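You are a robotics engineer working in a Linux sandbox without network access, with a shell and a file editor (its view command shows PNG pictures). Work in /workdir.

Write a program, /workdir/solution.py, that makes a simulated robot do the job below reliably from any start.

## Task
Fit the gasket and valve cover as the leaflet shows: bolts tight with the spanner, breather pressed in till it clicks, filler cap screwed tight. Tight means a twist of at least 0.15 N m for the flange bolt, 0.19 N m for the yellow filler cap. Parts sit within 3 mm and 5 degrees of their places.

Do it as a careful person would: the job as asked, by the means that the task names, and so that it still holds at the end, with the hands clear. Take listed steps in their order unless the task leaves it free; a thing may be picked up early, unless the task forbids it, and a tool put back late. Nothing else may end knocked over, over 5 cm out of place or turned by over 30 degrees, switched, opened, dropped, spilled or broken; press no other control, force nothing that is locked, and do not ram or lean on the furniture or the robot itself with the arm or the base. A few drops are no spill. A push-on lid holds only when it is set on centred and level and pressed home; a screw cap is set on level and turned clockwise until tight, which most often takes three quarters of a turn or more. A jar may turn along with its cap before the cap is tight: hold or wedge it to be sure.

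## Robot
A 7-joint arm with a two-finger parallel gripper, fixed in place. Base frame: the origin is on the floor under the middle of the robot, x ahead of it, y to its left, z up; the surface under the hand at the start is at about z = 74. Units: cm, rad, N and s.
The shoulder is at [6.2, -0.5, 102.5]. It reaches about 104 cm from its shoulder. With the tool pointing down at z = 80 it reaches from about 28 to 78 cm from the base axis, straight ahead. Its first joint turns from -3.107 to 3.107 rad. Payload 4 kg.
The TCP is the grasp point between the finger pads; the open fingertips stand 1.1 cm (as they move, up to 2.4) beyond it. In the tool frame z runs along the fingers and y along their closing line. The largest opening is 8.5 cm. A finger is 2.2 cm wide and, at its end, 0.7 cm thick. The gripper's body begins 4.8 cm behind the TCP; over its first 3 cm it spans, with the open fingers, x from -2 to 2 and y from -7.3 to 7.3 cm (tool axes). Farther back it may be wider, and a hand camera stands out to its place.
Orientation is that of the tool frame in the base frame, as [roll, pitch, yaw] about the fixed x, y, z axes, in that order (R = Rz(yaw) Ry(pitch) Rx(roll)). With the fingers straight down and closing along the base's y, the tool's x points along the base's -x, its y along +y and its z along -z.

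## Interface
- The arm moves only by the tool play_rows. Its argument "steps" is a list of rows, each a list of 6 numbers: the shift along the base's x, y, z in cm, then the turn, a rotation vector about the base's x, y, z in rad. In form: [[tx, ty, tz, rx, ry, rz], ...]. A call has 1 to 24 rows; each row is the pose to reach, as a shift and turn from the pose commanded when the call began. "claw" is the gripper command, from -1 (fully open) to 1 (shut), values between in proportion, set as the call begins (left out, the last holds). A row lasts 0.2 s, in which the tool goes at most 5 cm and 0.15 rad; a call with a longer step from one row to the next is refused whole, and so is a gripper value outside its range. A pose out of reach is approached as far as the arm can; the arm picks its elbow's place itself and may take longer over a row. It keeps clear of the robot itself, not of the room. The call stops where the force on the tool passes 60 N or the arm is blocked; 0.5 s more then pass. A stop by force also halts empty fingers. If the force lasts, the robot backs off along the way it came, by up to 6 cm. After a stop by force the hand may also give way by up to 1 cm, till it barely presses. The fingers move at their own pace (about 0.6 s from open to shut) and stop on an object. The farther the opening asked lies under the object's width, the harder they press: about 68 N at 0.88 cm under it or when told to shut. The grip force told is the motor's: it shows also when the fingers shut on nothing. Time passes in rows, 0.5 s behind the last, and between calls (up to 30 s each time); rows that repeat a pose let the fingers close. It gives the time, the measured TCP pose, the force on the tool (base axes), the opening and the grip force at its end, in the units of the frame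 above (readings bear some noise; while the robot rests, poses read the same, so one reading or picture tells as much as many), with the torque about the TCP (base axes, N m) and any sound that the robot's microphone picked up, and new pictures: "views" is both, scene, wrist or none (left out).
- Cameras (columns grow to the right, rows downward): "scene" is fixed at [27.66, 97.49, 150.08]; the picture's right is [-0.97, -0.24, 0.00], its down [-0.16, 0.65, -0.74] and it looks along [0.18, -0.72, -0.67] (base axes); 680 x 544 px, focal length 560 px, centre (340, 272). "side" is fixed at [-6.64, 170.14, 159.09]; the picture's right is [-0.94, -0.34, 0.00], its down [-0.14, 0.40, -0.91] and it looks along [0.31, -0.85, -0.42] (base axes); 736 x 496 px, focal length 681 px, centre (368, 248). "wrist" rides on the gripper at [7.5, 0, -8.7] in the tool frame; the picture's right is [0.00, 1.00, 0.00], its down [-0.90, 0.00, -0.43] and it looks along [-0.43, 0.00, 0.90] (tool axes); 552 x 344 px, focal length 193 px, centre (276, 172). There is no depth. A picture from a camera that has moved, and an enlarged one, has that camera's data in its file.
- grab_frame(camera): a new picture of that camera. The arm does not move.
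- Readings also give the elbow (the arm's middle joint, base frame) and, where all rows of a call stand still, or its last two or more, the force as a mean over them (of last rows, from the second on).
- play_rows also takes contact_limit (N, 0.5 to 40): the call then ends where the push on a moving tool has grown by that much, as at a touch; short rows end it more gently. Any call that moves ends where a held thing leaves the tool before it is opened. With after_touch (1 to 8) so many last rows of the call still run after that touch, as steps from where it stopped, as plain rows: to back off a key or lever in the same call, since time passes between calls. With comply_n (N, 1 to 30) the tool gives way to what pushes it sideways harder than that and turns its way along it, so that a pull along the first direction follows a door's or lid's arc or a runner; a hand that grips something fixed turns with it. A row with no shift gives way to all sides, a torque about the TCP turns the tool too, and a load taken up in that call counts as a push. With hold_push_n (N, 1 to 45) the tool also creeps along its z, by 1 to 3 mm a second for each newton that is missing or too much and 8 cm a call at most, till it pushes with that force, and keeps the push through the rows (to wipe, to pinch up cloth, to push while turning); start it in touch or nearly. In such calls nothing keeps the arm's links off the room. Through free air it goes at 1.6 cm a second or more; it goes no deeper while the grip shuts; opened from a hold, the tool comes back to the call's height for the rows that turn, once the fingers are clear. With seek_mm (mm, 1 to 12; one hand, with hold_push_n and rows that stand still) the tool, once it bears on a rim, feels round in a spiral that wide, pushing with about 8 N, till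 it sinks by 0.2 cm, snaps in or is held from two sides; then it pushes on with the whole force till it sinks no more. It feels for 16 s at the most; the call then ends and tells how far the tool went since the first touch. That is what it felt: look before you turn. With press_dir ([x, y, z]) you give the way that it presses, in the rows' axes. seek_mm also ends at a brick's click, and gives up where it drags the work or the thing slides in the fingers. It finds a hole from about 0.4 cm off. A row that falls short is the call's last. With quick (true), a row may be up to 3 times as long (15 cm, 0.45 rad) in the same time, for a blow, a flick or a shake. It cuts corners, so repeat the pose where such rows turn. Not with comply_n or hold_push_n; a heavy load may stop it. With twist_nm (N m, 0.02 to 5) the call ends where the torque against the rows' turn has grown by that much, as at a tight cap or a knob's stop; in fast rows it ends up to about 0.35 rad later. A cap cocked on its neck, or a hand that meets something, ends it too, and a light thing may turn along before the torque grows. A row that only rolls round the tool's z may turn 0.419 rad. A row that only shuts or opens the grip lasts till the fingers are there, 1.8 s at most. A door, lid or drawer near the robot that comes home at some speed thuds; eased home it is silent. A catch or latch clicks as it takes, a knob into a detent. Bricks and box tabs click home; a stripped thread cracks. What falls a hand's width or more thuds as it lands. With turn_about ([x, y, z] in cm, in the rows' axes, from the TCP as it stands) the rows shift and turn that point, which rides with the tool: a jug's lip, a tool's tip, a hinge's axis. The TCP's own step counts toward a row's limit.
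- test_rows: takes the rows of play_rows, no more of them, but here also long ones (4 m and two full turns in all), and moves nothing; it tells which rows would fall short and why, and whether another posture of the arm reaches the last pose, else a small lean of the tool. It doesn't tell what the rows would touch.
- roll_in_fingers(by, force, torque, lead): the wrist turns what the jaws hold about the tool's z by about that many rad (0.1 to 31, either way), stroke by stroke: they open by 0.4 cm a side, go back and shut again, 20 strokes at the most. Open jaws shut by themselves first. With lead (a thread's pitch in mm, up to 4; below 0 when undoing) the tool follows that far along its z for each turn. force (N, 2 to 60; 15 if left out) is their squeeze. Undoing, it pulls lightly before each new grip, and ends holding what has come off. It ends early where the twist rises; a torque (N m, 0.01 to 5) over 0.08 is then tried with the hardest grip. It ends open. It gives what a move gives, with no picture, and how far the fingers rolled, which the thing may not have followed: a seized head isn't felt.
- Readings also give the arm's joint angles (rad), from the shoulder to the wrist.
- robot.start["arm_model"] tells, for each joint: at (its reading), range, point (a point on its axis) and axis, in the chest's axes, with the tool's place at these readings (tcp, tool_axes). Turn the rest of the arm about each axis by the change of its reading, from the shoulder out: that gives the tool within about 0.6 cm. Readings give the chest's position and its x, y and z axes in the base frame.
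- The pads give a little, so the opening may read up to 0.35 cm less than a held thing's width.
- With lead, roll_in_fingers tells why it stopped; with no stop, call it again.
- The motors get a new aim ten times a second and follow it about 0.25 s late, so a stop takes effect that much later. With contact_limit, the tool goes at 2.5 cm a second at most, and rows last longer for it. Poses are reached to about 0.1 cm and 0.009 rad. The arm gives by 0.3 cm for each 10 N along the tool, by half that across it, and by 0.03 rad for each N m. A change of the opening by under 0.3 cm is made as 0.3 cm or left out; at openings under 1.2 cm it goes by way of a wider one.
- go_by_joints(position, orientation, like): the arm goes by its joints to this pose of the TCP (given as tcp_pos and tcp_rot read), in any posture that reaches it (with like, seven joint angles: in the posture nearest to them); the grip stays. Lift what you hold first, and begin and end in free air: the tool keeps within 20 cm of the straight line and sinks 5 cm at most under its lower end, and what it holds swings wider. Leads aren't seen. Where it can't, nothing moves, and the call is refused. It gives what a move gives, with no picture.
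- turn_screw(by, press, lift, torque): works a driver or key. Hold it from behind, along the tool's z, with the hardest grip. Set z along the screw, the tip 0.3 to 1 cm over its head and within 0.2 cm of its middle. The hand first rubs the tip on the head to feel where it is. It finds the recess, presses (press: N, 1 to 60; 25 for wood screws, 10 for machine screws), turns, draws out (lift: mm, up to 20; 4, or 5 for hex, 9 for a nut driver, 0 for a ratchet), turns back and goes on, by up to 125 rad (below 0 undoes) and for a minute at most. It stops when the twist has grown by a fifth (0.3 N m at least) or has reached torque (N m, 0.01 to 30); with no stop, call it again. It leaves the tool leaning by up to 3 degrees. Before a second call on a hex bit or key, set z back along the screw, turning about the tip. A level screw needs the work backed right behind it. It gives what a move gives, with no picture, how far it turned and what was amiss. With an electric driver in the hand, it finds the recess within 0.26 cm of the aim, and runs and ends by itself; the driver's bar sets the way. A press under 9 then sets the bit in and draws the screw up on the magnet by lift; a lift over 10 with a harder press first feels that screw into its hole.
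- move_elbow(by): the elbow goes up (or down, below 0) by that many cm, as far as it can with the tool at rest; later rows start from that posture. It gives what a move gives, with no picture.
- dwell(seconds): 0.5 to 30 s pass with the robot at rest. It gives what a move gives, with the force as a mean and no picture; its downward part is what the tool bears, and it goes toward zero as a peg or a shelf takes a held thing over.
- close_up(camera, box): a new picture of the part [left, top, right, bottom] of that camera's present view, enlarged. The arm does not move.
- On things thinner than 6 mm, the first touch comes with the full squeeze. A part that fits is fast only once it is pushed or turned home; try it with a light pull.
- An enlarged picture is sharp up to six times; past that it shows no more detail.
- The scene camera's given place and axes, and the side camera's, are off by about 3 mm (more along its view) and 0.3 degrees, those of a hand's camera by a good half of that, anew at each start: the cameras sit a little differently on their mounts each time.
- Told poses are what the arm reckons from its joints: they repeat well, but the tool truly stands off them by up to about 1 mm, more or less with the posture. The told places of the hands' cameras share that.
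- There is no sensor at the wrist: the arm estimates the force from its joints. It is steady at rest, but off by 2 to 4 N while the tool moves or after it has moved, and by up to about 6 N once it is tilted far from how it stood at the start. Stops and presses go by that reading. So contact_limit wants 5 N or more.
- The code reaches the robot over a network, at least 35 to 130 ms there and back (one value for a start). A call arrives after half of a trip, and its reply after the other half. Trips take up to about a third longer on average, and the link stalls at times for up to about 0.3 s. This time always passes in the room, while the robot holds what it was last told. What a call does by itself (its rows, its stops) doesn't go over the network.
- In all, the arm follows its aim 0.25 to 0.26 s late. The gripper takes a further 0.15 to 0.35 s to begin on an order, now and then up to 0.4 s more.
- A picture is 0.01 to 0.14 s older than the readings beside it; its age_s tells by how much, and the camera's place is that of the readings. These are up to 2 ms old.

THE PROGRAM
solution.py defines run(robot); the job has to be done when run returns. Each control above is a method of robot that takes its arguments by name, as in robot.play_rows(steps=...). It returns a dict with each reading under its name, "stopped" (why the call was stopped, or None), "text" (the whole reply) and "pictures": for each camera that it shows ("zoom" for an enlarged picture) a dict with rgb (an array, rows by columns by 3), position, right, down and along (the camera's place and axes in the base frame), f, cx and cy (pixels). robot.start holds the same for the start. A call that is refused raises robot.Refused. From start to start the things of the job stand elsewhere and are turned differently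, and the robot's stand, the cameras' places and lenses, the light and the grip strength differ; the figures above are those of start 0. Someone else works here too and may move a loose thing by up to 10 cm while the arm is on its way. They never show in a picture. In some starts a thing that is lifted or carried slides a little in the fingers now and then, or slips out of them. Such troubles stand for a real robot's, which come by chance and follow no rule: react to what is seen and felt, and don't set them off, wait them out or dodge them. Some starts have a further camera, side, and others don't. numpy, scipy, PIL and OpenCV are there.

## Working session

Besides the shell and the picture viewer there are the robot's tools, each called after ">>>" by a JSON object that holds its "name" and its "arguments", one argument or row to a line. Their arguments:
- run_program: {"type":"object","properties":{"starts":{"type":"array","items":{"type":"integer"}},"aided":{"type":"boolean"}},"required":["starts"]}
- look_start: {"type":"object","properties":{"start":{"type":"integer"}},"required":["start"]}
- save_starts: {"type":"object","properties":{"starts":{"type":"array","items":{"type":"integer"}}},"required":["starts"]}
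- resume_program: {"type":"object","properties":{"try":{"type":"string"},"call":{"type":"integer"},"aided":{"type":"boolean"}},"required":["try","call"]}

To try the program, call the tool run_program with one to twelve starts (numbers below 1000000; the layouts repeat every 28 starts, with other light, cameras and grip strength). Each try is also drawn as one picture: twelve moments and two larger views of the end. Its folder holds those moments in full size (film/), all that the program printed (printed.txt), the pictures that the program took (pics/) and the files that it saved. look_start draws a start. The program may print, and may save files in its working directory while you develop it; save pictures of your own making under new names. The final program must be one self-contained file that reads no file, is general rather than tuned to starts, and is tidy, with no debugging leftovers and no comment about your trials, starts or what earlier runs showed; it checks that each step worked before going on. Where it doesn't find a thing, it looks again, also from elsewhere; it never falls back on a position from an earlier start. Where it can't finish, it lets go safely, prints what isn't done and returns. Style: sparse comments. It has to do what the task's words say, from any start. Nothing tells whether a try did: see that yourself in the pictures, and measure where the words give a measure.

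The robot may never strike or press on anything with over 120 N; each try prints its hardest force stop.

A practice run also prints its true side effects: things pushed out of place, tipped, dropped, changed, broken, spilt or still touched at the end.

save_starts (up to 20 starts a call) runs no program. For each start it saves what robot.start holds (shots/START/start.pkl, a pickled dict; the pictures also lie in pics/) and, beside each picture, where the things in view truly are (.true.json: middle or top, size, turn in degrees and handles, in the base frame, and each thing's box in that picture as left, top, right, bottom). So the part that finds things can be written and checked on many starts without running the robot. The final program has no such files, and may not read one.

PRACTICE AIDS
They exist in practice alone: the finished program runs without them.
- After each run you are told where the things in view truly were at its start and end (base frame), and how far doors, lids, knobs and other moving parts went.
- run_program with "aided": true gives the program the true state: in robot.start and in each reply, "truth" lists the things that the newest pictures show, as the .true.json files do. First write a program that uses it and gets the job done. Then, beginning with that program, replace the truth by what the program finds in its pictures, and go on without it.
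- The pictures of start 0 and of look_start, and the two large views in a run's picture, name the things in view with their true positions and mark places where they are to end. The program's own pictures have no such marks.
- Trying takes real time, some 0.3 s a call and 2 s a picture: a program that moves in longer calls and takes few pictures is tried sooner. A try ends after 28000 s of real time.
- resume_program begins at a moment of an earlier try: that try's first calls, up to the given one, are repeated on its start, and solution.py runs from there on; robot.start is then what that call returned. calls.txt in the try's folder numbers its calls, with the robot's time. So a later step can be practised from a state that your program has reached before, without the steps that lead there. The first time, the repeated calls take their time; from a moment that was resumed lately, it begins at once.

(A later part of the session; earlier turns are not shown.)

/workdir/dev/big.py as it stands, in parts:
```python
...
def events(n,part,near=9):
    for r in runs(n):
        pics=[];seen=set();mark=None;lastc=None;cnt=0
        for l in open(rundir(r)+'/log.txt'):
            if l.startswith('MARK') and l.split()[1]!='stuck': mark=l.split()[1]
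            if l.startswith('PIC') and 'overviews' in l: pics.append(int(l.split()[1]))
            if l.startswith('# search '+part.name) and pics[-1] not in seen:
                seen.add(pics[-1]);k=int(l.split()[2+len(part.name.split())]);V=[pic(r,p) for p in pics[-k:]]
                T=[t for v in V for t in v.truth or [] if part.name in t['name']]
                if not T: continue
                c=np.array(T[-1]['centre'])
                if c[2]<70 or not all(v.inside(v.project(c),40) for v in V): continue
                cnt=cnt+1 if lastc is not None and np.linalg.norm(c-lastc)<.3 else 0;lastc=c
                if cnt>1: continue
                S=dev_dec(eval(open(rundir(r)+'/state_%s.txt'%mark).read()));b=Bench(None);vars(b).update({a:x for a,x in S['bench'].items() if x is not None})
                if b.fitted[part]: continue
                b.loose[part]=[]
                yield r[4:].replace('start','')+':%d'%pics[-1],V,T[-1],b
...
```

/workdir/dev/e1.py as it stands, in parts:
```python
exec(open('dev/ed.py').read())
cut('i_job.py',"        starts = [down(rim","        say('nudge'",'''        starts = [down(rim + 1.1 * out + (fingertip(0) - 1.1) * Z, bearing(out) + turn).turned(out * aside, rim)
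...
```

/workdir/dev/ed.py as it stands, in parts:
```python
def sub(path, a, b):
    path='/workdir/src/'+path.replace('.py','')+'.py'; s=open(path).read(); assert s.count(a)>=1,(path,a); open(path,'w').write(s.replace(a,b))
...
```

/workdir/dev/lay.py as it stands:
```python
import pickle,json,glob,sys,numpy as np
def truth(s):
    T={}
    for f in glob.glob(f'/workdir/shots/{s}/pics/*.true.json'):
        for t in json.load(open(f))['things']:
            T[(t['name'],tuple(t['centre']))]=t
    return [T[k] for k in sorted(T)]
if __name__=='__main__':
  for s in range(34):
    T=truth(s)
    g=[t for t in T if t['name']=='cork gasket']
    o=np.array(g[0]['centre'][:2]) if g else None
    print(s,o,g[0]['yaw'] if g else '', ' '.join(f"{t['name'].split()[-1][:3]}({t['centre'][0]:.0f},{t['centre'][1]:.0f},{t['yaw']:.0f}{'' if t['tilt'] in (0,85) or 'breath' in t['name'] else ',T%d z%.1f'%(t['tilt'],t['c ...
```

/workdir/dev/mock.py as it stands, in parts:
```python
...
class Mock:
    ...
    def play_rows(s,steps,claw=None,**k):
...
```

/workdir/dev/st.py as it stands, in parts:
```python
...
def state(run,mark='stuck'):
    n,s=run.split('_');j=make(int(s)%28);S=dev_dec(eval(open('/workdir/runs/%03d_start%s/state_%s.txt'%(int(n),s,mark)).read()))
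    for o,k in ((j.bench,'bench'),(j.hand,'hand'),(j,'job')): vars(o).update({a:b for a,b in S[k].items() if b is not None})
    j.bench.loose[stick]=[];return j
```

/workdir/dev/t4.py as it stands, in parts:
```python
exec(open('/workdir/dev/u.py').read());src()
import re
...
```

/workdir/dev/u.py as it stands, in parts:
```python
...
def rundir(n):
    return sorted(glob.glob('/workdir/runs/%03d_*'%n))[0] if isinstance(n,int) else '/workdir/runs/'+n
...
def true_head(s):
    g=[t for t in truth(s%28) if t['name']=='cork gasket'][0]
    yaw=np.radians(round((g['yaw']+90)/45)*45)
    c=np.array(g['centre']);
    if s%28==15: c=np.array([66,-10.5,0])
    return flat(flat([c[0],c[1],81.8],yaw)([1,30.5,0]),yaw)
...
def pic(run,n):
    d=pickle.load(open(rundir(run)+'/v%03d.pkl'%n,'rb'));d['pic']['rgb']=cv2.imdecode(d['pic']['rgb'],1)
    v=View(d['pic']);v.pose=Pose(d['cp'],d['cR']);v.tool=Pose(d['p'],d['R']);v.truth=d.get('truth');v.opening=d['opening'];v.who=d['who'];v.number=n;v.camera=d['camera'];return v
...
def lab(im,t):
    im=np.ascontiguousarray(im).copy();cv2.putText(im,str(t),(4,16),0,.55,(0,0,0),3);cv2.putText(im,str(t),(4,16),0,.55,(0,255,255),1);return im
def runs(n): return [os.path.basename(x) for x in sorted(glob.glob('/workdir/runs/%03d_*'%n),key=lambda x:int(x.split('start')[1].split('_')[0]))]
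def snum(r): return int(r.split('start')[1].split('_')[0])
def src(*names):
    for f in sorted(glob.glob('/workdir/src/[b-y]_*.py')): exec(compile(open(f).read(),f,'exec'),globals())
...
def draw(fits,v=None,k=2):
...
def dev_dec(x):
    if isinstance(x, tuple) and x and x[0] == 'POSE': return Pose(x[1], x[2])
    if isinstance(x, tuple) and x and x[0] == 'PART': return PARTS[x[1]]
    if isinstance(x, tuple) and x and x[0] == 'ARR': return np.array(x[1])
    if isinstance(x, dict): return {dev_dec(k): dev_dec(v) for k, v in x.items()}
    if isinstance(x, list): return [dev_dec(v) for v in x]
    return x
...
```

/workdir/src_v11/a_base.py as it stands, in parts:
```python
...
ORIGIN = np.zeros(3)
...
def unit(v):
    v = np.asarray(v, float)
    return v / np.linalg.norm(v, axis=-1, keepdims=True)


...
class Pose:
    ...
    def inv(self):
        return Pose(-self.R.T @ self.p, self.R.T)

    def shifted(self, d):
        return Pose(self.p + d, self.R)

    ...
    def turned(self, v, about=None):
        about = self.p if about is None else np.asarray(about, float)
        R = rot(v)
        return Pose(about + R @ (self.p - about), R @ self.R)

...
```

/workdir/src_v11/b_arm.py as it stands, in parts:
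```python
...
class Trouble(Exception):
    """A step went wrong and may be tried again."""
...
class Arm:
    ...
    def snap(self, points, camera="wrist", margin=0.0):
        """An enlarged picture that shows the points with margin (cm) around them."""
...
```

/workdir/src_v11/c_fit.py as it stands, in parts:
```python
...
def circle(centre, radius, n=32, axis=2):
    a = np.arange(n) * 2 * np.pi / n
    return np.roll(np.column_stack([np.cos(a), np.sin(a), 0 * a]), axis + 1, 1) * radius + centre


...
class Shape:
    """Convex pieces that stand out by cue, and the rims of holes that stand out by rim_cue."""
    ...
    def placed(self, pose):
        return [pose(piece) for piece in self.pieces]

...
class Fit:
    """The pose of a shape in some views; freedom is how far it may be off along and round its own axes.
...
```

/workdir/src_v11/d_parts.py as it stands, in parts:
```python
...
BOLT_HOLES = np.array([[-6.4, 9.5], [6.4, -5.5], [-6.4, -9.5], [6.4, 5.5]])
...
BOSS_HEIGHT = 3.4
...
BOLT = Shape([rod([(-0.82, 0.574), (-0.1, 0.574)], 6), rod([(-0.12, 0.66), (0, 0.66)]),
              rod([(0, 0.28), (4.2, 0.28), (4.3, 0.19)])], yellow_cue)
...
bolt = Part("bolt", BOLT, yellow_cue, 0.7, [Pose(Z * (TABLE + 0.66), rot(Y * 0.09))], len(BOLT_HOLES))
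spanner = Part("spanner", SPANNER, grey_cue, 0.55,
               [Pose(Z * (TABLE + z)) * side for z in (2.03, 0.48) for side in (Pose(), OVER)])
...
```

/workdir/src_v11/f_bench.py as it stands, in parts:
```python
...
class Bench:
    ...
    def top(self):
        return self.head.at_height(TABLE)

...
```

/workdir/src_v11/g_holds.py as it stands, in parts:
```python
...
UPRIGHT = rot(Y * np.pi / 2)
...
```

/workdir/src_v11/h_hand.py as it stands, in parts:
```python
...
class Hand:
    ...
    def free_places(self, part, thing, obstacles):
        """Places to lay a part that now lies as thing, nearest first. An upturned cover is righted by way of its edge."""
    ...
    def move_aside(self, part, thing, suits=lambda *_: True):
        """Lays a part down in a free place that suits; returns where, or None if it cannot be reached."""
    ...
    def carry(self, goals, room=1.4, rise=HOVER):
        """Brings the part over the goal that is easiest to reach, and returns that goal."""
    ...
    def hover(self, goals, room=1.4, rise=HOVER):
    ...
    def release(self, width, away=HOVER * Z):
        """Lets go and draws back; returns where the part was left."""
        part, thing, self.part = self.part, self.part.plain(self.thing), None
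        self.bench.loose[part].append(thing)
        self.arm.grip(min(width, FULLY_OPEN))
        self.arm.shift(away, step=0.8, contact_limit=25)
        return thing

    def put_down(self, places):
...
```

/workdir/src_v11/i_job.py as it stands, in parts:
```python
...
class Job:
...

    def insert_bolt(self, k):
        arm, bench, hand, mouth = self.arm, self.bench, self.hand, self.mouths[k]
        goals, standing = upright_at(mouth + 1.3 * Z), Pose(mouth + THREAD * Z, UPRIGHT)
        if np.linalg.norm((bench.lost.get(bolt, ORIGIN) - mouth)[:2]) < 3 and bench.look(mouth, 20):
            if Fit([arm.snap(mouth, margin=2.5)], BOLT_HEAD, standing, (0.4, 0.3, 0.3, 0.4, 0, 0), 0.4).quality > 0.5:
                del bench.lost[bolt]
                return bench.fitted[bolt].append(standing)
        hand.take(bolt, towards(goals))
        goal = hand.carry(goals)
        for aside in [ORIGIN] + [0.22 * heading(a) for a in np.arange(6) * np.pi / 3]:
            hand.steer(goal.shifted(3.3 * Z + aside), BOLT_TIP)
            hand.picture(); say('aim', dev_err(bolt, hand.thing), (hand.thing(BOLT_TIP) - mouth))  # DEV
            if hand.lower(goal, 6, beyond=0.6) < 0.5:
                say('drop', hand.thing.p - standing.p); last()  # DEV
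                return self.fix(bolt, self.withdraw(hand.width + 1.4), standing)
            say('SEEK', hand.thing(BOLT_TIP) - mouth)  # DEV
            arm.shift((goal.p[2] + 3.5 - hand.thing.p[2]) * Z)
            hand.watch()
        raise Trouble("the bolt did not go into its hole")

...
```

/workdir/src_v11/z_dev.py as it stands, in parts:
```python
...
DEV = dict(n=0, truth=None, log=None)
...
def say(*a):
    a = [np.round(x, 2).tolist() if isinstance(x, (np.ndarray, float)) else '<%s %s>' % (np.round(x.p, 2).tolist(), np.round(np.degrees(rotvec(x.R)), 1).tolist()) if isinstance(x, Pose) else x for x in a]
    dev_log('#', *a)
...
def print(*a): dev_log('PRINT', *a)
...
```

```bash
cd /workdir && cat dev/u.py | cut -c1-200; ls runs/050_start152 | grep -v "^v[0-9]" | tr '\n' ' '; sed -n 78,125p src/z_dev.py | cut -c1-170; grep -n -E "^(COVER|BOLT|BOLT_HEAD|BOSS|BOLT_HOLES|BOSS_HEIGHT|GASKET) " -A3 solution.py | cut -c1-170; grep -n -E "^def (dark_cue|black_cue|any_edge|metal_cue|yellow_cue|circle)" -A6 solution.py
```

```text
import sys,pickle,glob,json,os
sys.path.insert(0,'/workdir/dev')
exec(open('/workdir/src/a_base.py').read())
from mont import mont
np.set_printoptions(precision=3,suppress=True,linewidth=170)
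def rundir(n):
    return sorted(glob.glob('/workdir/runs/%03d_*'%n))[0] if isinstance(n,int) else '/workdir/runs/'+n
def load(run,name):
    f=glob.glob(rundir(run)+f'/**/{name}.pkl',recursive=True)[0]
    d=pickle.load(open(f,'rb'));v=View(d['pic']);v.tool=Pose(d['p'],d['R']);v.truth=d.get('truth');v.d=d;return v
def grid(v,frame,half,step,tick=1):
    im,_=v.plan(frame,half,step);im=im.copy()
    h,w=im.shape[:2]
    o=im.copy()
    for k in np.arange(-int(half[0]/tick),int(half[0]/tick)+1)*tick:
        x=int(round(w//2+k/step));cv2.line(o,(x,0),(x,h),(0,255,255),1);cv2.putText(im,'%g'%k,(x+2,12),0,.4,(0,255,255),1)
    for k in np.arange(-int(half[1]/tick),int(half[1]/tick)+1)*tick:
        y=int(round(h//2+k/step));cv2.line(o,(0,y),(w,y),(0,255,255),1);cv2.putText(im,'%g'%k,(2,y-2),0,.4,(0,255,255),1)
    return cv2.addWeighted(im,.8,o,.2,0)
def show(ims,cols=2,path='/workdir/dev/v.png'): mont(ims,cols,path)
def tri(obs):
    A=np.zeros((3,3));b=np.zeros(3)
    for v,uv in obs:
        d=v.ray(np.array(uv,float));M=np.eye(3)-np.outer(d,d);A+=M;b+=M@v.pose.p
    P=np.linalg.solve(A,b)
    return P,[np.round(v.project(P)-uv,1) for v,uv in obs]
from lay import truth
def start(s): return pickle.load(open(f'/workdir/shots/{s}/start.pkl','rb'))
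def true_head(s):
    g=[t for t in truth(s%28) if t['name']=='cork gasket'][0]
    yaw=np.radians(round((g['yaw']+90)/45)*45)
    c=np.array(g['centre']);
    if s%28==15: c=np.array([66,-10.5,0])
    return flat(flat([c[0],c[1],81.8],yaw)([1,30.5,0]),yaw)
TOP=lambda p,a=0: Pose(p,rot(Z*a)@np.array([[0,1,0],[1,0,0],[0,0,-1.]]))
def pic(run,n):
    d=pickle.load(open(rundir(run)+'/v%03d.pkl'%n,'rb'));d['pic']['rgb']=cv2.imdecode(d['pic']['rgb'],1)
    v=View(d['pic']);v.pose=Pose(d['cp'],d['cR']);v.tool=Pose(d['p'],d['R']);v.truth=d.get('truth');v.opening=d['opening'];v.who=d['who'];v.number=n;v.camera=d['camera'];return v
def tagged(run,tag):
    return [pic(run,int(l.split()[2])) for l in open(rundir(run)+'/log.txt') if l.startswith('TAG') and l.split()[1] in tag.split()]
def allpics(run):
    return [pic(run,int(os.path.basename(f)[1:4])) for f in sorted(glob.glob(rundir(run)+'/v[0-9]*.pkl'))]
def lab(im,t):
    im=np.ascontiguousarray(im).copy();cv2.putText(im,str(t),(4,16),0,.55,(0,0,0),3);cv2.putText(im,str(t),(4,16),0,.55,(0,255,255),1);return im
def runs(n): return [os.path.basename(x) for x in sorted(glob.glob('/workdir/runs/%03d_*'%n),key=lambda x:int(x.split('start')[1].split('_')[0]))]
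def snum(r): return int(r.split('start')[1].split('_')[0])
def src(*names):
    for f in sorted(glob.glob('/workdir/src/[b-y]_*.py')): exec(compile(open(f).read(),f,'exec'),globals())
def dev_fit(*a): pass
def dev_log(*a): pass
def say(*a): print(*[np.round(x,3) if isinstance(x,(np.ndarray,float)) else x for x in a])
def draw(fits,v=None,k=2):
    if not isinstance(fits,list): fits=[fits]
    v=v or fits[0].edges[0].view
    im=cv2.resize(v.rgb,None,fx=k,fy=k,interpolation=cv2.INTER_CUBIC)
    for f in fits:
      for e in f.edges:
        if e.view is not v: continue
        for p,q,w in zip(v.project(f.pose(e.points)),e.found,e.weight):
            good=w>.25 and np.linalg.norm(p-q)<1.5
            cv2.circle(im,tuple(np.round(((p+.5)*k-.5)*16).astype(int).tolist()),16,(0,255,0) if good else (255,0,0),-1,cv2.LINE_AA,4)
    return im
_g={}
def gains(run,cam='wrist'):
    if (run,cam) not in _g:
        H=true_head(snum(run)).at_height(74)
        v=tagged(run,'survey' if cam=='wrist' else 'scene')[-1 if cam!='wrist' else 2];im,ok=v.plan(H*Pose([-10,0,0]),(14,60),.5);m=np.median(im[ok],0)
        _g[run,cam]=np.array([.43,.333,.237])/(m/m.sum())
    return _g[run,cam]
def bal(run,tag):
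    vs=tagged(run,tag)
    for v in vs: v.rgb=np.clip(v.rgb*gains(run,v.camera),0,255).astype(np.uint8)
    return vs
def x6(P): return np.r_[P.p*10,rotvec(P.R)*1000].round(1)
def fits_of(run):
    F={}
    try:
        f=open(rundir(run)+'/fits.pkl','rb')
        while True:
            rec,q,p,R=pickle.load(f)
            F.setdefault(tuple(sorted({r[0] for r in rec})),[]).append((Pose(p,R),q))
    except (EOFError,FileNotFoundError): return F
def measured(run,name):
    out=[];ns=[];F=None
    for l in open(rundir(run)+'/log.txt'):
        if l.startswith('PIC'): ns.append(int(l.split()[1]))
        if l.startswith('# measure '+name):
            F=F or fits_of(run);k=tuple(ns[-(4 if name in('cover','gasket') else 2):])
            if k in F: out.append(([pic(run,n) for n in k],F[k][0][0]))
    return out
def dev_dec(x):
    if isinstance(x, tuple) and x and x[0] == 'POSE': return Pose(x[1], x[2])
    if isinstance(x, tuple) and x and x[0] == 'PART': return PARTS[x[1]]
    if isinstance(x, tuple) and x and x[0] == 'ARR': return np.array(x[1])
    if isinstance(x, dict): return {dev_dec(k): dev_dec(v) for k, v in x.items()}
    if isinstance(x, list): return [dev_dec(v) for v in x]
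    return x
def drops(n=25):
    for r in runs(n):
        for d in pickle.load(open(rundir(r)+'/drops.pkl','rb')):
            b=Bench(None);vars(b).update(dev_dec(d['bench']))
            yield r,PARTS[d['part']],b,d
calls.txt film film.png fits.pkl log.txt pics printed.txt solution.py state_0.txt state_1.txt state_10.txt state_11.txt state_12.txt state_13.txt state_14.txt state_2.txt state_3.txt state_4.txt state_4r.txt state_5.txt state_6.txt state_7.txt state_8.txt state_9.txt     return x if isinstance(x, (int, float, str, set, tuple)) else None
def dev_dec(x):
    if isinstance(x, tuple) and x and x[0] == 'LIKE': o = Likeness.__new__(Likeness); vars(o).update(dev_dec(x[1])); return o
    if isinstance(x, tuple) and x and x[0] == 'POSE': return Pose(x[1], x[2])
    if isinstance(x, tuple) and x and x[0] == 'PART': return (PARTS + (stick,))[x[1]]
    if isinstance(x, tuple) and x and x[0] == 'HOLD': return HOLDS[PARTS[x[1]]][x[2]]
    if isinstance(x, tuple) and x and x[0] == 'ARR': return np.array(x[1])
    if isinstance(x, dict): return {dev_dec(k): dev_dec(v) for k, v in x.items()}
    if isinstance(x, list): return [dev_dec(v) for v in x]
    return x
def dev_mark(job, name):
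    dev_log('MARK', name, job.arm.robot.n, DEV.get('name'), 'cpu %.0f' % time.process_time())
    open('state_%s.txt' % name, 'w').write(repr(dev_enc(dict(step=DEV.get('step'), n=job.arm.robot.n, arm=dict(correction=job.arm.correction, gain=job.arm.gain, aim=job.a
STATE = None
INJECT = {}
SEED = 0
STOP = 99
def dev_steps(job, steps):
    DEV['job'], DEV['troubles'], first = job, [], 0
    if STATE:
        s = dev_dec(STATE); first = s['step']
        for o, k in ((job.arm, 'arm'), (job.bench, 'bench'), (job.hand, 'hand'), (job, 'job')): vars(o).update({a: b for a, b in s[k].items() if b is not None})
        job.arm.robot.n += s['n']
    def wrapped(i, name, step):
        def f():
            again = DEV.get('step') == i
            DEV['step'], DEV['name'], DEV['again'] = i, name, DEV['again'] + 'r' if again else ''
            dev_mark(job, str(i) + DEV['again']); step()
        return name, f
    return [wrapped(i, *s) for i, s in enumerate(steps)][first:STOP]
def dev_trouble(name, trouble):
    if not isinstance(trouble, Trouble):
        import traceback; dev_log(traceback.format_exc()); trouble = 'BUG ' + repr(trouble)
    dev_log('# TROUBLE', name, trouble); DEV['troubles'].append('%d %s' % (DEV['step'], str(trouble)[:60]))
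import builtins
def print(*a): dev_log('PRINT', *a)
def dev_end(steps):
    builtins.print('FAILED at ' + steps[0] if steps else 'DONE', '; '.join(DEV['troubles']))
    dev_log('# END', 'FAILED at ' + steps[0] if steps else 'DONE')

def _on_level(self, uv, z):
    d = self.ray(uv); return self.pose.p + d * (z - self.pose.p[2]) / d[..., 2:]
View.on_level = _on_level; ABOUT = Pose(R=rot(Z * np.pi))
956:BOLT_HOLES = np.array([[-6.4, 9.5], [6.4, -5.5], [-6.4, -9.5], [6.4, 5.5]])
957-
958-
959-def ears(low, high, radius=1.15):
--
969:GASKET = Shape([cuboid((-5.4, -12.9, 0), (-4.05, 12.9, 0.3)) * s for s in ([1, 1, 1], [-1, 1, 1])]
970-               + [cuboid((-5.4, 11.35, 0), (5.4, 12.9, 0.3)) * s for s in ([1, 1, 1], [1, -1, 1])]
971-               + ears(0, 0.3, 1.17), any_edge)
972-
973:BOSS_HEIGHT = 3.4
974-FILLER = np.array([0.0, 8.1, 4.4])
975-GROMMET = np.array([0.0, -8.6, 4.0])
976:COVER = Shape([cuboid((-4.55, -11.8, 0), (4.55, 11.8, 3.4), 0.2), cuboid((-5.4, -12.9, 0), (5.4, 12.9, 0.5), 0.15),
977-               cuboid((-2, -4.3, 3), (2, 3.7, 5.4), 0.2), post(*FILLER[:2], [(3, 2.1), (FILLER[2], 2.05)])]
978-              + ears(0, BOSS_HEIGHT, 1.12), metal_cue,
979-              [circle([x, y, BOSS_HEIGHT], 0.39) for x, y in BOLT_HOLES] + [circle(GROMMET, 1.03)], hole_cue)
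--
983:BOLT = Shape([rod([(-0.82, 0.574), (-0.1, 0.574)], 6), rod([(-0.12, 0.66), (0, 0.66)]),
984-              rod([(0, 0.28), (4.2, 0.28), (4.3, 0.19)])], yellow_cue)
985:BOLT_HEAD = Shape(BOLT.pieces[:2], yellow_cue)
986-BREATHER = Shape([rod([(-2.0, 0.92), (0, 0.92)]), rod([(0, 0.585), (1.05, 0.585), (1.2, 0.47)]),
987-                  rod([(-3.0, 0.43), (-1.9, 0.43)]), rod([(-3.4, 0.41), (-2.97, 0.515)])], dark_cue)
988-
466:def circle(centre, radius, n=32, axis=2):
467-    a = np.arange(n) * 2 * np.pi / n
468-    return np.roll(np.column_stack([np.cos(a), np.sin(a), 0 * a]), axis + 1, 1) * radius + centre
469-
470-
471-def cuboid(low, high, bevel=0.0):
472-    corners = np.stack(np.meshgrid(*zip(low, high)), -1).reshape(-1, 3).astype(float)
--
895:def yellow_cue(rgb):
896-    u, v = hues(rgb)
897-    return ramp(1 - 1.5 * np.exp(-v), 0.0, 0.3) * ramp(v - 1.3 * u, 0.02, 0.2)
898-
899-
900-def grey_cue(rgb):
901-    u, v = hues(rgb)
--
910:def metal_cue(rgb):
911-    return grey_cue(rgb) * ramp(brightness(rgb), 0.25, 0.5)
912-
913-
914:def black_cue(rgb):
915-    return grey_cue(rgb) * ramp(brightness(rgb), 0.95, 0.65)
916-
917-
918-def cork_cue(rgb):
919-    u, v = hues(rgb)
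920-    return ramp(u + v, 0.66, 0.82) * ramp(v - u, 0.0, 0.1) * ramp(v - u, 0.5, 0.35)
--
927:def dark_cue(rgb):
928-    u, v = hues(rgb)
929-    return 2 * hole_cue(rgb) - np.abs(u) - np.abs(v)
930-
931-
932-def finger_cue(rgb):
933-    return 2.0 * np.dstack(hues(rgb) + (0.5 * np.log(brightness(rgb) + 0.5),))
--
936:def any_edge(rgb):
937-    return 3.5 * np.dstack(hues(rgb) + (np.log(brightness(rgb) + 0.4),))
938-
939-
940-# ---------------------------------------------------------------- the things' shapes, in cm
941-
942-def finger_pieces(width, pose):
```

```bash
cd /workdir && sed -n 541,592p solution.py; grep -n "def snap" -A28 solution.py; grep -n "def settle" -A22 solution.py; grep -n "mount" solution.py | cut -c1-160
```

```text
    return points[keep], normals[keep]


class Edges:
    """Where a picture shows an edge near each outline point."""

    def __init__(self, view, image, pose, pieces, reach, hidden):
        points, normals = outline(view, pose, pieces)
        keep = ~lookup(hidden, view.project(pose(points)))
        self.view, self.points, self.normals = view, points[keep], normals[keep]
        self.found, self.weight, self.scale = np.zeros((0, 2)), np.zeros(0), 1.0
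        if not keep.any():
            return
        world = pose(self.points)
        uv = view.project(world)
        self.scale = view.f / np.median((world - view.pose.p) @ view.pose.R[:, 2])
        span = float(np.clip(reach * self.scale, 2.5, 60))
        side = self.normals[:, None, ::-1] * [1, -1]

        def across(picture, middle, along):
            line = middle[:, None] + along[:, None] * self.normals[:, None]
            return sum(sample(picture, line + k * side).astype(np.float32) for k in (-1.5, -0.5, 0.5, 1.5)) / 4

        along = np.arange(-np.ceil(span) - 3, np.ceil(span) + 3.1, 0.5)
        profile = across(image, uv, along)
        fall, drop = (profile[:, 6 - k:len(along) - 6 - k] - profile[:, 6 + k:len(along) - 6 + k] for k in (2, 5))
        if profile.ndim == 3:
            fall, drop = np.linalg.norm(fall, axis=2), np.linalg.norm(drop, axis=2)
        along, fall = along[7:-7], fall + 0.5 * drop
        peak = (fall[:, 1:-1] >= fall[:, :-2]) & (fall[:, 1:-1] > fall[:, 2:])
        liking = peak * np.sqrt(np.maximum(fall[:, 1:-1], 0)) * np.exp(-0.4 * (along / span) ** 2)
        rows, best = np.arange(len(uv)), liking.argmax(1)
        self.found = uv + along[best, None] * self.normals
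        self.weight = np.clip(drop[rows, best + 1], 0, 1) ** 2 * (liking.max(1) > 0)

        # The edge lies where half of the outer colour is mixed in, whatever the shading inside.
        colours = across(view.rgb, self.found, np.arange(-3.25, 3.3, 0.5))
        inner, outer = colours[:, :2].mean(1), colours[:, -2:].mean(1)
        tone = unit(inner + 3)
        axis = outer - inner - 0.95 * tone * np.sum((outer - inner) * tone, 1, keepdims=True)
        mix = np.einsum("nkc,nc->nk", colours - inner[:, None], axis)
        mix /= np.sum((outer - inner) * axis, 1, keepdims=True) + 1e-3
        self.found += np.clip(3.5 - 0.5 * np.clip(mix, 0, 1).sum(1, keepdims=True), -1.5, 1.5) * self.normals

    def misses(self, pose):
        return np.sum((self.view.project(pose(self.points)) - self.found) * self.normals, 1)


def nudge(x):
    return Pose(x[:3], rot(x[3:]))


439:    def snap(self, points, camera="wrist", margin=0.0):
440-        """An enlarged picture that shows the points with margin (cm) around them."""
441-        view = self.cameras[camera]
442-        view.pose = self.pose * self.mount if camera == "wrist" else view.told * self.correction[camera]
443-        points = np.atleast_2d(points)
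444-        uv = np.clip(view.project(points) + 0.5, 0, view.size)
445-        pad = margin * view.f / max(((points - view.pose.p) @ view.pose.R[:, 2]).min(), 3)
446-        low, high = uv.min(0) - pad, uv.max(0) + pad
447-        half = view.size * np.clip(((high - low) / view.size).max(), 1 / 6, 1) / 2
448-        middle = np.clip((low + high) / 2, half, view.size - half)
449-        box = [int(round(v)) for v in np.r_[middle - half, middle + half]]
450-        reply = self.robot.close_up(camera=camera, box=box)
451-        view = View(reply["pictures"]["zoom"], self.correction[camera])
452-        view.rgb = np.clip(view.rgb * self.gain[camera], 0, 255).astype(np.uint8)
453-        view.tool, view.opening = self.pose, self.opening
454-        return view
455-
456-    def eye(self, target, distance, yaw, tilt):
457-        """The tool pose from which the hand camera sees target clear of the fingers, tilted from straight above."""
458-        ahead = 0.14
459-        sight = np.array([-np.sin(ahead), 0, np.cos(ahead)])
460-        pose = down(ORIGIN, yaw).turned(np.cross(heading(yaw), Z) * ahead).turned(tilt)
461-        return pose.shifted(target - pose(self.mount.p + distance * sight))
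462-
463-
464-# ---------------------------------------------------------------- fitting shapes to pictures
465-
466-def circle(centre, radius, n=32, axis=2):
467-    a = np.arange(n) * 2 * np.pi / n
371:    def settle(self, goal, tip=(0, 0, 2), **options):
372-        """Goes to goal and trims the aim until the point tip of the tool is there."""
373-        stop = self.line(goal, **options)
374-        for _ in range(2):
375-            miss = goal(tip) - self.pose(tip)
376-            if stop or np.abs(miss).max() < 0.06:
377-                break
378-            stop = self.play([self.aim.shifted(np.clip(miss, -0.2, 0.2))] * 2)
379-        return stop
380-
381-    def grip(self, width):
382-        self.play([self.aim] * 3, claw=float(np.clip(1 - 2 * width / FULLY_OPEN, -1, 1)))
383-        return self.opening
384-
385-    def swing(self, goal, q):
386-        angles = Rotation.from_matrix(goal.R).as_euler("xyz")
387-        try:
388-            stop = self.call("go_by_joints", position=goal.p.tolist(), orientation=angles.tolist(), like=q.tolist())
389-            self.aim = self.pose if stop else goal
390-        except self.robot.Refused as refusal:
391-            way = np.linspace(self.q, q, int(np.abs(q - self.q).sum() / 0.04) + 2)
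392-            stop = self.play([forward(at)[2] for at in way[1:]] + [goal], contact_limit=25)
393-        if stop:
308:        self.told_mount = self.pose.inv() * self.cameras["wrist"].told
313:    def mount(self):
314:        return self.told_mount * self.correction["wrist"]
442:        view.pose = self.pose * self.mount if camera == "wrist" else view.told * self.correction[camera]
461:        return pose.shifted(target - pose(self.mount.p + distance * sight))
1883:            pads, freedom, reach, needed = Pose(self.held.p, self.arm.mount.R), (0.03, 0.1, 0, 0.1, 0.1, 0.1), 0.4, 0.5
```

```bash
cd /workdir && cat > dev/hole.py <<'E'
exec(open('/workdir/dev/u.py').read()); DEV={}; src()
import ast
HOLE = Shape(rims=[circle(ORIGIN, 0.39)], rim_cue=hole_cue)
rows=[];ims=[]
for n in (43,48,49,50):
  for r in runs(n):
    last=[];state=None;first=True
    L=open(rundir(r)+'/log.txt').read().split('\n')
    for i,l in enumerate(L):
        if l.startswith('MARK') and l.split()[1][0].isdigit(): state=l.split()[1];first=True
        if l.startswith('PIC'): last.append(int(l.split()[1]))
        if l.startswith('# aim bol') and first:
            first=False
            k=int(state.rstrip('r'))-4
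            s=eval(open(rundir(r)+'/state_%s.txt'%state).read(),{'inf':np.inf,'nan':np.nan,'np':np,'array':np.array})
            cov=dev_dec(s['bench']['fitted'])[cover][0]
            mouth=cov(np.r_[BOLT_HOLES[k],BOSS_HEIGHT])
            tip=mouth+np.array(eval(l[l.index('['):]))
            va,vh=pic(r,last[-1]),pic(r,last[-2])
            P=Pose(tip+4.3*Z,UPRIGHT)
            out=[]
            for v in (vh,va):
                B=v.tool*va.tool.inv()*P
                right=unit(v.pose.R[:,0]*(X+Y)); F=Pose(mouth,np.column_stack([right,np.cross(Z,right),Z]))
                f=Fit([v],HOLE,F,(0.3,0.3,0,0,0,0),0.45,BOLT.placed(B))
                out+=[*F.inv()(f.pose.p)[:2],f.quality,len(f.edges[0].weight)]
                if v is vh: im=draw(f,k=1)
            res=[x for x in L[i:i+8] if x.startswith(('# drop','# SEEK','# TROUBLE'))][0].split()[1]
            el=np.degrees(np.arcsin(unit(vh.pose.p-mouth)[2]))
            T=true_head(snum(r))(np.r_[BOLT_HOLES[k],0]); te=(T-mouth)@F.R
            rows.append((r[9:],k,res,el,*out,*te[:2]))
            ims.append(lab(im,'%s %d %s %.2f %.2f q%.2f'%(r[9:],k,res,*out[:3])))
pickle.dump((rows,[cv2.imencode('.jpg',i)[1] for i in ims]),open('/workdir/dev/hole.pkl','wb'))
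A=np.array([r[3:] for r in rows]);print(len(A))
for j,nm in ((1,'hover'),(5,'aim')):
    ok=A[:,j+2]>.6;print(nm,ok.mean(),A[ok,j:j+2].mean(0),A[ok,j:j+2].std(0),np.percentile(np.abs(A[ok,j:j+2]),[90,99],axis=0).ravel())
print('true',A[:,9:].std(0),np.percentile(A[:,0],[0,10,50,90,100]))
for r in rows:
    if r[2]!='drop' or (r[6]>.6 and np.hypot(r[4],r[5])>.22): print(r[:3],np.round(r[3:],2))
E
time python3 dev/hole.py 2>&1 | tail -50
```

```text
189
hover 1.0 [ 0.005 -0.031] [0.057 0.052] [0.086 0.093 0.18  0.181]
aim 0.9947089947089947 [ 0.003 -0.034] [0.057 0.053] [0.089 0.099 0.193 0.173]
true [0.089 0.087] [51.358 55.148 66.401 75.63  77.869]
('145', 1, 'SEEK') [58.69 -0.03 -0.1   1.   27.   -0.01 -0.09  0.75 17.   -0.08 -0.14]
('152', 0, 'SEEK') [55.58  0.28  0.12  0.95 22.    0.26  0.1   0.7  15.    0.01  0.04]
('152', 2, 'drop') [55.62  0.26  0.18  1.   20.    0.22  0.18  0.65 13.   -0.05  0.07]
real	0m15.761s
user	0m14.636s
sys	0m0.509s
```

```bash
cd /workdir && cat runs/051_start161/pics/*_zoom.json 2>/dev/null | head -c 10; python3 - <<'E'
import glob,json
d='/workdir/runs/051_start161'
calls=[int(l.split()[0]) for l in open(d+'/calls.txt') if 'close_up' in l]
files=sorted(glob.glob(d+'/pics/*_zoom.png'),key=lambda f:int(f.split('/')[-1].split('_')[0]))
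f=files[calls.index(340)];print(f);print(open(f[:-4]+'.json').read()[:600])
E
cat > solution.py <<'E'
import numpy as np, cv2
def run(robot):
    ims = []
    def look(r):
        z = robot.close_up(camera="wrist", box=[222, 190, 330, 258])
        ims.append(cv2.resize(z["pictures"]["zoom"]["rgb"][..., ::-1], (400, 250)))
        near = [t for t in z.get("truth", []) if "bolt" in t["name"] and abs(t["centre"][2] - 83.8) > 0.1]
        print(np.round(r["tcp_pos"], 2), np.round(r["ft_force"], 1), r["opening"], r["stopped"], [(t["centre"], t["size"]) for t in near])
    look(robot.start)
    for _ in range(7):
        look(robot.play_rows(steps=[[0, 0, -0.15 * k, 0, 0, 0] for k in range(1, 4)], contact_limit=6))
    cv2.imwrite("lowering.png", np.vstack([np.hstack(ims[:4]), np.hstack(ims[4:])]))
E
```

```text
{"position/workdir/runs/051_start161/pics/393_zoom.png
{"position": [33.34, 60.62, 103.18], "right": [-0.2559, -0.9667, 0.0032], "down": [-0.8556, 0.2249, -0.4663], "along": [0.4501, -0.1221, -0.8846], "f": 958.6, "cx": 278.5, "cy": 15.4, "age_s": 0.039}
```

>>> {"name": "resume_program", "arguments": {
  "try": "051_start161",
  "call": 342,
  "aided": true
}}

```text
start 161: the program ran to its end; ended at 1214 s after 15 calls; force stops 0; side effects: vc bolt is still touched; picture: runs/052_start161/film.png
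truly, at the start (base frame, cm): cork gasket middle [57.6, 28.7, 75.5], turned -45.0 degrees; small valve cover middle [9.7, 79.3, 76.7], turned -37.0 degrees; flange bolt middle [32.8, 70.8, 74.5], turned 154.0 degrees; flange bolt middle [8.3, 59.3, 74.5], turned 144.0 degrees; flange bolt middle [37.8, 31.5, 74.5], turned -55.0 degrees; flange bolt middle [16.8, 52.5, 74.5], turned 131.0 degrees; breather valve middle [19.0, 59.7, 74.9], turned 113.0 degrees; yellow filler cap middle [1.0, 63.5, 75.7], turned 91.0 degrees; combination spanner middle [43.5, 19.4, 75.8], turned -45.0 degrees
truly, at the end (base frame, cm): cork gasket middle [36.8, 50.9, 81.9], turned -45.0 degrees; small valve cover middle [36.7, 51.0, 84.8], turned -45.0 degrees; flange bolt middle [37.6, 59.4, 88.1], turned -160.0 degrees; flange bolt middle [38.9, 39.7, 83.8], turned 64.0 degrees; flange bolt middle [25.5, 53.1, 83.8], turned 66.0 degrees; flange bolt middle [45.2, 51.6, 83.8], turned 153.0 degrees; breather valve middle [19.0, 59.7, 74.9], turned 113.0 degrees; yellow filler cap middle [1.0, 63.5, 75.7], turned 91.0 degrees; leaflet middle [52.1, 76.9, 87.3], turned -60.0 degrees; combination spanner middle [43.5, 19.4, 75.8], turned -45.0 degrees
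[35.77 59.85 91.25] [1.3 2.5 2.2] 1.32 None [([37.6, 59.4, 88.5], [1.4, 1.4, 5.1])]
[35.75 59.87 90.81] [1.4 2.1 3.5] 1.32 None [([37.6, 59.4, 88.1], [1.4, 1.4, 5.1])]
[35.73 59.88 90.8 ] [0.6 1.1 8.9] 1.32 None [([37.6, 59.4, 88.1], [1.4, 1.4, 5.1])]
[35.73 59.89 90.81] [1.6 2.1 3.7] 1.32 stopped in row 3: the force on the tool changed by as much as was asked; the commanded pose now lies on the row's line, as far along as the tool got [([37.6, 59.4, 88.1], [1.4, 1.4, 5.1])]
[35.67 59.9  90.76] [0.5 2.  4.1] 1.32 stopped in row 3: the force on the tool changed by as much as was asked; the commanded pose now lies on the row's line, as far along as the tool got [([37.5, 59.4, 88.0], [1.4, 1.4, 5.1])]
[35.75 59.91 90.8 ] [1.3 2.3 3.8] 1.32 stopped in row 3: the force on the tool changed by as much as was asked; the commanded pose now lies on the row's line, as far along as the tool got [([37.6, 59.4, 88.1], [1.4, 1.4, 5.1])]
[35.74 59.89 90.81] [1.3 2.  3.8] 1.32 stopped in row 3: the force on the tool changed by as much as was asked; the commanded pose now lies on the row's line, as far along as the tool got [([37.6, 59.4, 88.1], [1.4, 1.4, 5.1])]
[35.74 59.9  90.81] [0.5 0.6 8.9] 1.32 None [([37.6, 59.4, 88.1], [1.4, 1.4, 5.1])]
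```

```bash
cd /workdir && cp final_v11.py solution.py && ls runs/052_start161
```

```text
calls.txt
film
film.png
lowering.png
pics
printed.txt
solution.py
```

View /workdir/runs/052_start161/lowering.png

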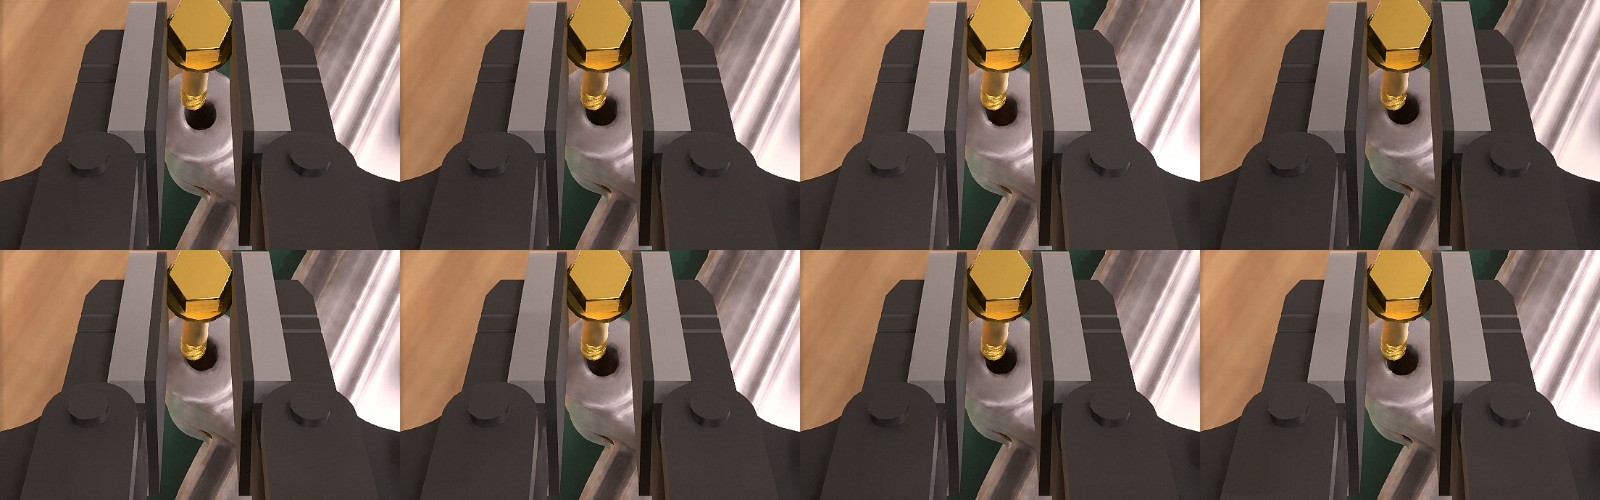

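```bash
cd /workdir && python3 - <<'E'
exec(open('dev/ed.py').read())
sub('src/d_parts.py','BOLT_HEAD = Shape(BOLT.pieces[:2], yellow_cue)\n','BOLT_HEAD = Shape(BOLT.pieces[:2], yellow_cue)\nBOLT_HOLE = Shape(rims=[circle(ORIGIN, 0.39)], rim_cue=hole_cue)\n')
sub('src/i_job.py','''    def insert_bolt(self, k):
''','''    def sight_hole(self, mouth):
        """How far a hole lies from where it is expected, as seen past the held bolt."""
        view, hiding = self.arm.snap(mouth, margin=2), BOLT.placed(self.hand.thing)
        fit = Fit([view], BOLT_HOLE, Pose(mouth), (0.3, 0.3, 0, 0, 0, 0), 0.45, hiding)
        say('hole', fit.pose.p - mouth, fit.quality)  # DEV
        return (fit.pose.p - mouth) * (fit.quality > 0.6)

    def insert_bolt(self, k):
''')
sub('src/i_job.py','''        goal = hand.carry(goals)
        for aside in [ORIGIN] + [''','''        goal = hand.carry(goals).shifted(self.sight_hole(mouth))
        for aside in [ORIGIN] * 2 + [''')
E
grep -n "def return_spanner" -A16 src/i_job.py; grep -n -B9 "TROUBLE.*not gripped" runs/050_start146/log.txt | cut -c1-210
```

```text
262:    def return_spanner(self):
263-        bench, hand = self.bench, self.hand
264-        places = list(hand.free_places(spanner, None, None))
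265-        if hand.part:
266-            hand.put_down([place for place in places if place.R[:, 0] @ self.spanner_way >= 0])
267-        for _ in range(3):
268-            thing = hand.locate(spanner, *bench.loose[spanner])
269-            if min(spanner.apart(thing, place) for place in places) < 2:
270-                return
271-            if not hand.move_aside(spanner, thing):
272-                hand.free(spanner, thing)
273-        raise Trouble("the spanner is not back on its rest")
274-
275-    def wielding(self, jaws):
276-        """The tool pose that puts the spanner's jaws there."""
277-        return jaws * jaws_of(self.hand.held, -Z).inv()
278-
429-# grasp bolt 1277 3.88 6.43 <[1.74, -0.42, 2.04] [-111.2, 111.2, 28.4]>
430-PIC 90 wrist ['pictures', 'confirm', 'grasp', 'move_aside']
431-# hover <[0.02, 0.05, 0.0] [0.0, 0.0, -0.5]> 0.9
432-319 1139.5 play {'contact_limit': 10} [50.45, 14.2, 76.55] [3.039, 0.497, -1.677] F [0.4, 0.5, 0.1] T [-0.02, -0.1, 0.05] o 6.39 0.0   settle/grasp q [-0.03, 0.824, -0.017, 1.813, -0.777, 0.737, -0.986]
433-320 1141.2 play {'claw': 1.0} [50.57, 14.01, 77.01] [3.047, 0.496, -1.677] F [0.6, -0.1, 0.3] T [0.05, 0.03, -0.05] o 0.85 61.5 stopped in row 3: the held thing left the tool ['mean force: [-0.25, -1.15, 4.
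434-# 320 1141.2 play {'claw': 1.0} [50.57, 14.01, 77.01] [3.047, 0.496, -1.677] F [0.6, -0.1, 0.3] T [0.05, 0.03, -0.05] o 0.85 61.5 stopped in row 3: the held thing left the tool ['mean force: [-0.25, -1.15, 
435-321 1143.0 play {'claw': -0.51} [50.57, 14.01, 77.02] [3.047, 0.496, -1.677] F [0.7, -0.4, 0.1] T [0.1, 0.04, -0.04] o 6.44 0.0  ['mean force: [0.68, -0.29, 0.21]'] grip/grasp q [-0.031, 0.81, -0.014, 1.819
436-322 1144.1 play {} [50.93, 13.99, 81.01] [3.047, 0.496, -1.675] F [1.5, -0.8, -0.5] T [0.24, 0.11, 0.03] o 6.44 0.0   grasp/move_aside q [-0.009, 0.731, 0.019, 1.796, -0.731, 0.824, -1.066]
437-PRINT put in bolt 4: the bolt was not gripped
438:# TROUBLE put in bolt 4 the bolt was not gripped
--
461-# hover <[-0.02, 0.05, -0.0] [0.0, -0.0, -0.5]> 0.83
462-338 1192.9 play {'contact_limit': 10} [52.67, 14.2, 76.36] [-3.021, -0.749, 1.442] F [0.2, 0.7, 4.2] T [-0.01, -0.25, -0.01] o 6.44 0.7   settle/grasp q [-0.216, 0.955, -0.105, 1.73, -0.911, 0.876, 2.388]
463-339 1193.9 play {} [52.67, 14.2, 76.36] [-3.021, -0.749, 1.442] F [0.4, 0.7, 4.3] T [-0.01, -0.26, -0.01] o 6.44 0.5   settle/grasp q [-0.216, 0.955, -0.105, 1.73, -0.913, 0.876, 2.388]
464-340 1194.8 play {} [52.66, 14.19, 76.35] [-3.027, -0.751, 1.445] F [0.5, 1.3, 5.8] T [0.0, -0.32, 0.01] o 6.44 0.9   settle/grasp q [-0.218, 0.955, -0.106, 1.731, -0.913, 0.874, 2.393]
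465-341 1196.8 play {'claw': 1.0} [52.82, 13.73, 76.63] [-3.037, -0.752, 1.447] F [0.4, -5.5, 11.6] T [0.24, -0.16, 0.13] o 0.87 61.9  ['mean force: [1.37, -2.95, 9.81]'] grip/grasp q [-0.229, 0.948, -0.108, 1.
466-# 341 1196.8 play {'claw': 1.0} [52.82, 13.73, 76.63] [-3.037, -0.752, 1.447] F [0.4, -5.5, 11.6] T [0.24, -0.16, 0.13] o 0.87 61.9  ['mean force: [1.37, -2.95, 9.81]']
467-342 1199.2 play {'claw': -0.51} [52.84, 13.73, 76.63] [-3.04, -0.752, 1.45] F [-1.4, 2.0, 1.2] T [-0.15, -0.17, -0.17] o 6.44 0.0  ['mean force: [-1.06, 1.04, 0.91]'] grip/grasp q [-0.232, 0.948, -0.112, 1.
468-343 1200.3 play {} [52.93, 14.15, 80.13] [-3.014, -0.747, 1.433] F [0.5, 0.9, 0.7] T [0.01, -0.06, 0.03] o 6.44 0.1   grasp/move_aside q [-0.211, 0.878, -0.096, 1.724, -0.876, 0.934, 2.306]
469-PRINT put in bolt 4: the bolt was not gripped
470:# TROUBLE put in bolt 4 the bolt was not grippedTraceback (most recent call last):
  File "<stdin>", line 2, in <module>
  File "<string>", line 2, in sub
FileNotFoundError: [Errno 2] No such file or directory: '/workdir/src/src/d_parts.py'
```

```bash
cd /workdir && python3 - <<'E'
exec(open('dev/ed.py').read())
sub('d_parts.py','BOLT_HEAD = Shape(BOLT.pieces[:2], yellow_cue)\n','BOLT_HEAD = Shape(BOLT.pieces[:2], yellow_cue)\nBOLT_HOLE = Shape(rims=[circle(ORIGIN, 0.39)], rim_cue=hole_cue)\n')
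sub('i_job.py','''    def insert_bolt(self, k):
''','''    def sight_hole(self, mouth):
        """How far a hole lies from where it is expected, as seen past the held bolt."""
        view, hiding = self.arm.snap(mouth, margin=2), BOLT.placed(self.hand.thing)
        fit = Fit([view], BOLT_HOLE, Pose(mouth), (0.3, 0.3, 0, 0, 0, 0), 0.45, hiding)
        say('hole', fit.pose.p - mouth, fit.quality)  # DEV
        return (fit.pose.p - mouth) * (fit.quality > 0.6)

    def insert_bolt(self, k):
''')
sub('i_job.py','''        goal = hand.carry(goals)
        for aside in [ORIGIN] + [''','''        goal = hand.carry(goals).shifted(self.sight_hole(mouth))
        for aside in [ORIGIN] * 2 + [''')
sub('i_job.py','''        bench, hand = self.bench, self.hand
        places = list(hand.free_places(spanner, None, None))
        if hand.part:
            hand.put_down([place for place in places if place.R[:, 0] @ self.spanner_way >= 0])
        for _ in range(3):
''','''        def as_found(place, _=None):
            return place.R[:, 0] @ self.spanner_way >= 0

        bench, hand = self.bench, self.hand
        places = list(filter(as_found, hand.free_places(spanner, None, None)))
        if hand.part:
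            hand.put_down(places)
        for _ in range(4):
''')
sub('i_job.py','''            if not hand.move_aside(spanner, thing):
''','''            if not (hand.move_aside(spanner, thing, as_found) or hand.move_aside(spanner, thing)):
''')
E
cat build.sh; ls exp | tr '\n' ' '; cat exp/none.py; ls -t exp | head -3 | while read f; do echo "== $f"; head -30 exp/$f; done
```

```text
#!/bin/bash
# build.sh exp.py [run_dir_prefix mark]
cd /workdir
cat $(ls src/[a-y]_*.py) src/z_dev.py $1 > solution.py
if [ -n "$2" ]; then d=$(ls -d runs/$2* | head -1); echo "STATE = $(cat $d/state_$3.txt)" >> solution.py; echo $d $(grep "MARK $3 " $d/log.txt); fi
python3 -c "exec(open('/workdir/solution.py').read())" && date
bolts.py cap115.py capfault.py drill.py drill2.py drop.py e1.py e10.py e11.py e2.py e3.py e4.py e5.py e6.py e7.py e8.py e9.py leaf.py lib0.py mix.py none.py nudge.py r19.py roll.py slips.py stick.py 
== leaf.py

_survey = Bench.survey
def _s(self):
    _survey(self)
    L = self.leaflet
    for a, b in ((-1, 0), (0, 1)):
        self.arm.snap(L([[0, 21 * a, 0], [0, 21 * b, 0], [12.7, 21 * a, 27.7], [12.7, 21 * b, 27.7]]), 'scene')
Bench.survey = _s
== capfault.py

_wind = Job.wind_cap
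def _faulty(self, sense):
    DEV['winds'] = DEV.get('winds', 0) + 1
    if DEV['winds'] == DEV.setdefault('at', int(DEV['rng'].integers(1, 5))):
        self.arm.grip(0)
        raise self.unfix(cap, "INJECTED")
    return _wind(self, sense)
Job.wind_cap = _faulty
== cap115.py

def run(robot):
    robot = DevRobot(robot); job = Job(robot); DEV['job'] = job; b = job.bench; arm = job.arm
    b.head = flat([67, 25, 81.8], 0); b.leaflet = b.top * Pose([20, -5, 0])
    b.fitted[cover] = [flat([67, 24.95, 82.1], 0)]
    b.lost[cap] = b.fitted[cover][0](FILLER)
    b.look(b.top([-12, 0, 0]), 42, 0); b.balance(arm.snap(b.head.p, margin=999), 'wrist')
    for _ in range(2):
      try:
        job.fit_cap()
      except Trouble as t: builtins.print(t); job.hand.let_go()
```

```bash
cd /workdir && cat > exp/spanback.py <<'E'

_back = Job.return_spanner
def _faulty(self):
    hand = self.hand
    if hand.part and not DEV.get('injected'):
        DEV['injected'] = True
        places = [p for p in hand.free_places(spanner, None, None) if p.R[:, 0] @ self.spanner_way < 0]
        if DEV['rng'].random() < 0.5:
            hand.put_down(places)
            raise Trouble("INJECTED reversed")
        goal = hand.hover([places[0].shifted(self.bench.top.R @ np.array([4.5, -3, 0])).turned(Z * DEV['rng'].uniform(-.3, .3))])
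        hand.release(3.0)
        self.bench.lost[spanner] = self.bench.loose[spanner].pop()(spanner.shape.middle)
        raise Trouble("INJECTED drop")
    return _back(self)
Job.return_spanner = _faulty
E
./build.sh exp/spanback.py
```

```text
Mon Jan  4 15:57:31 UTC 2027
```

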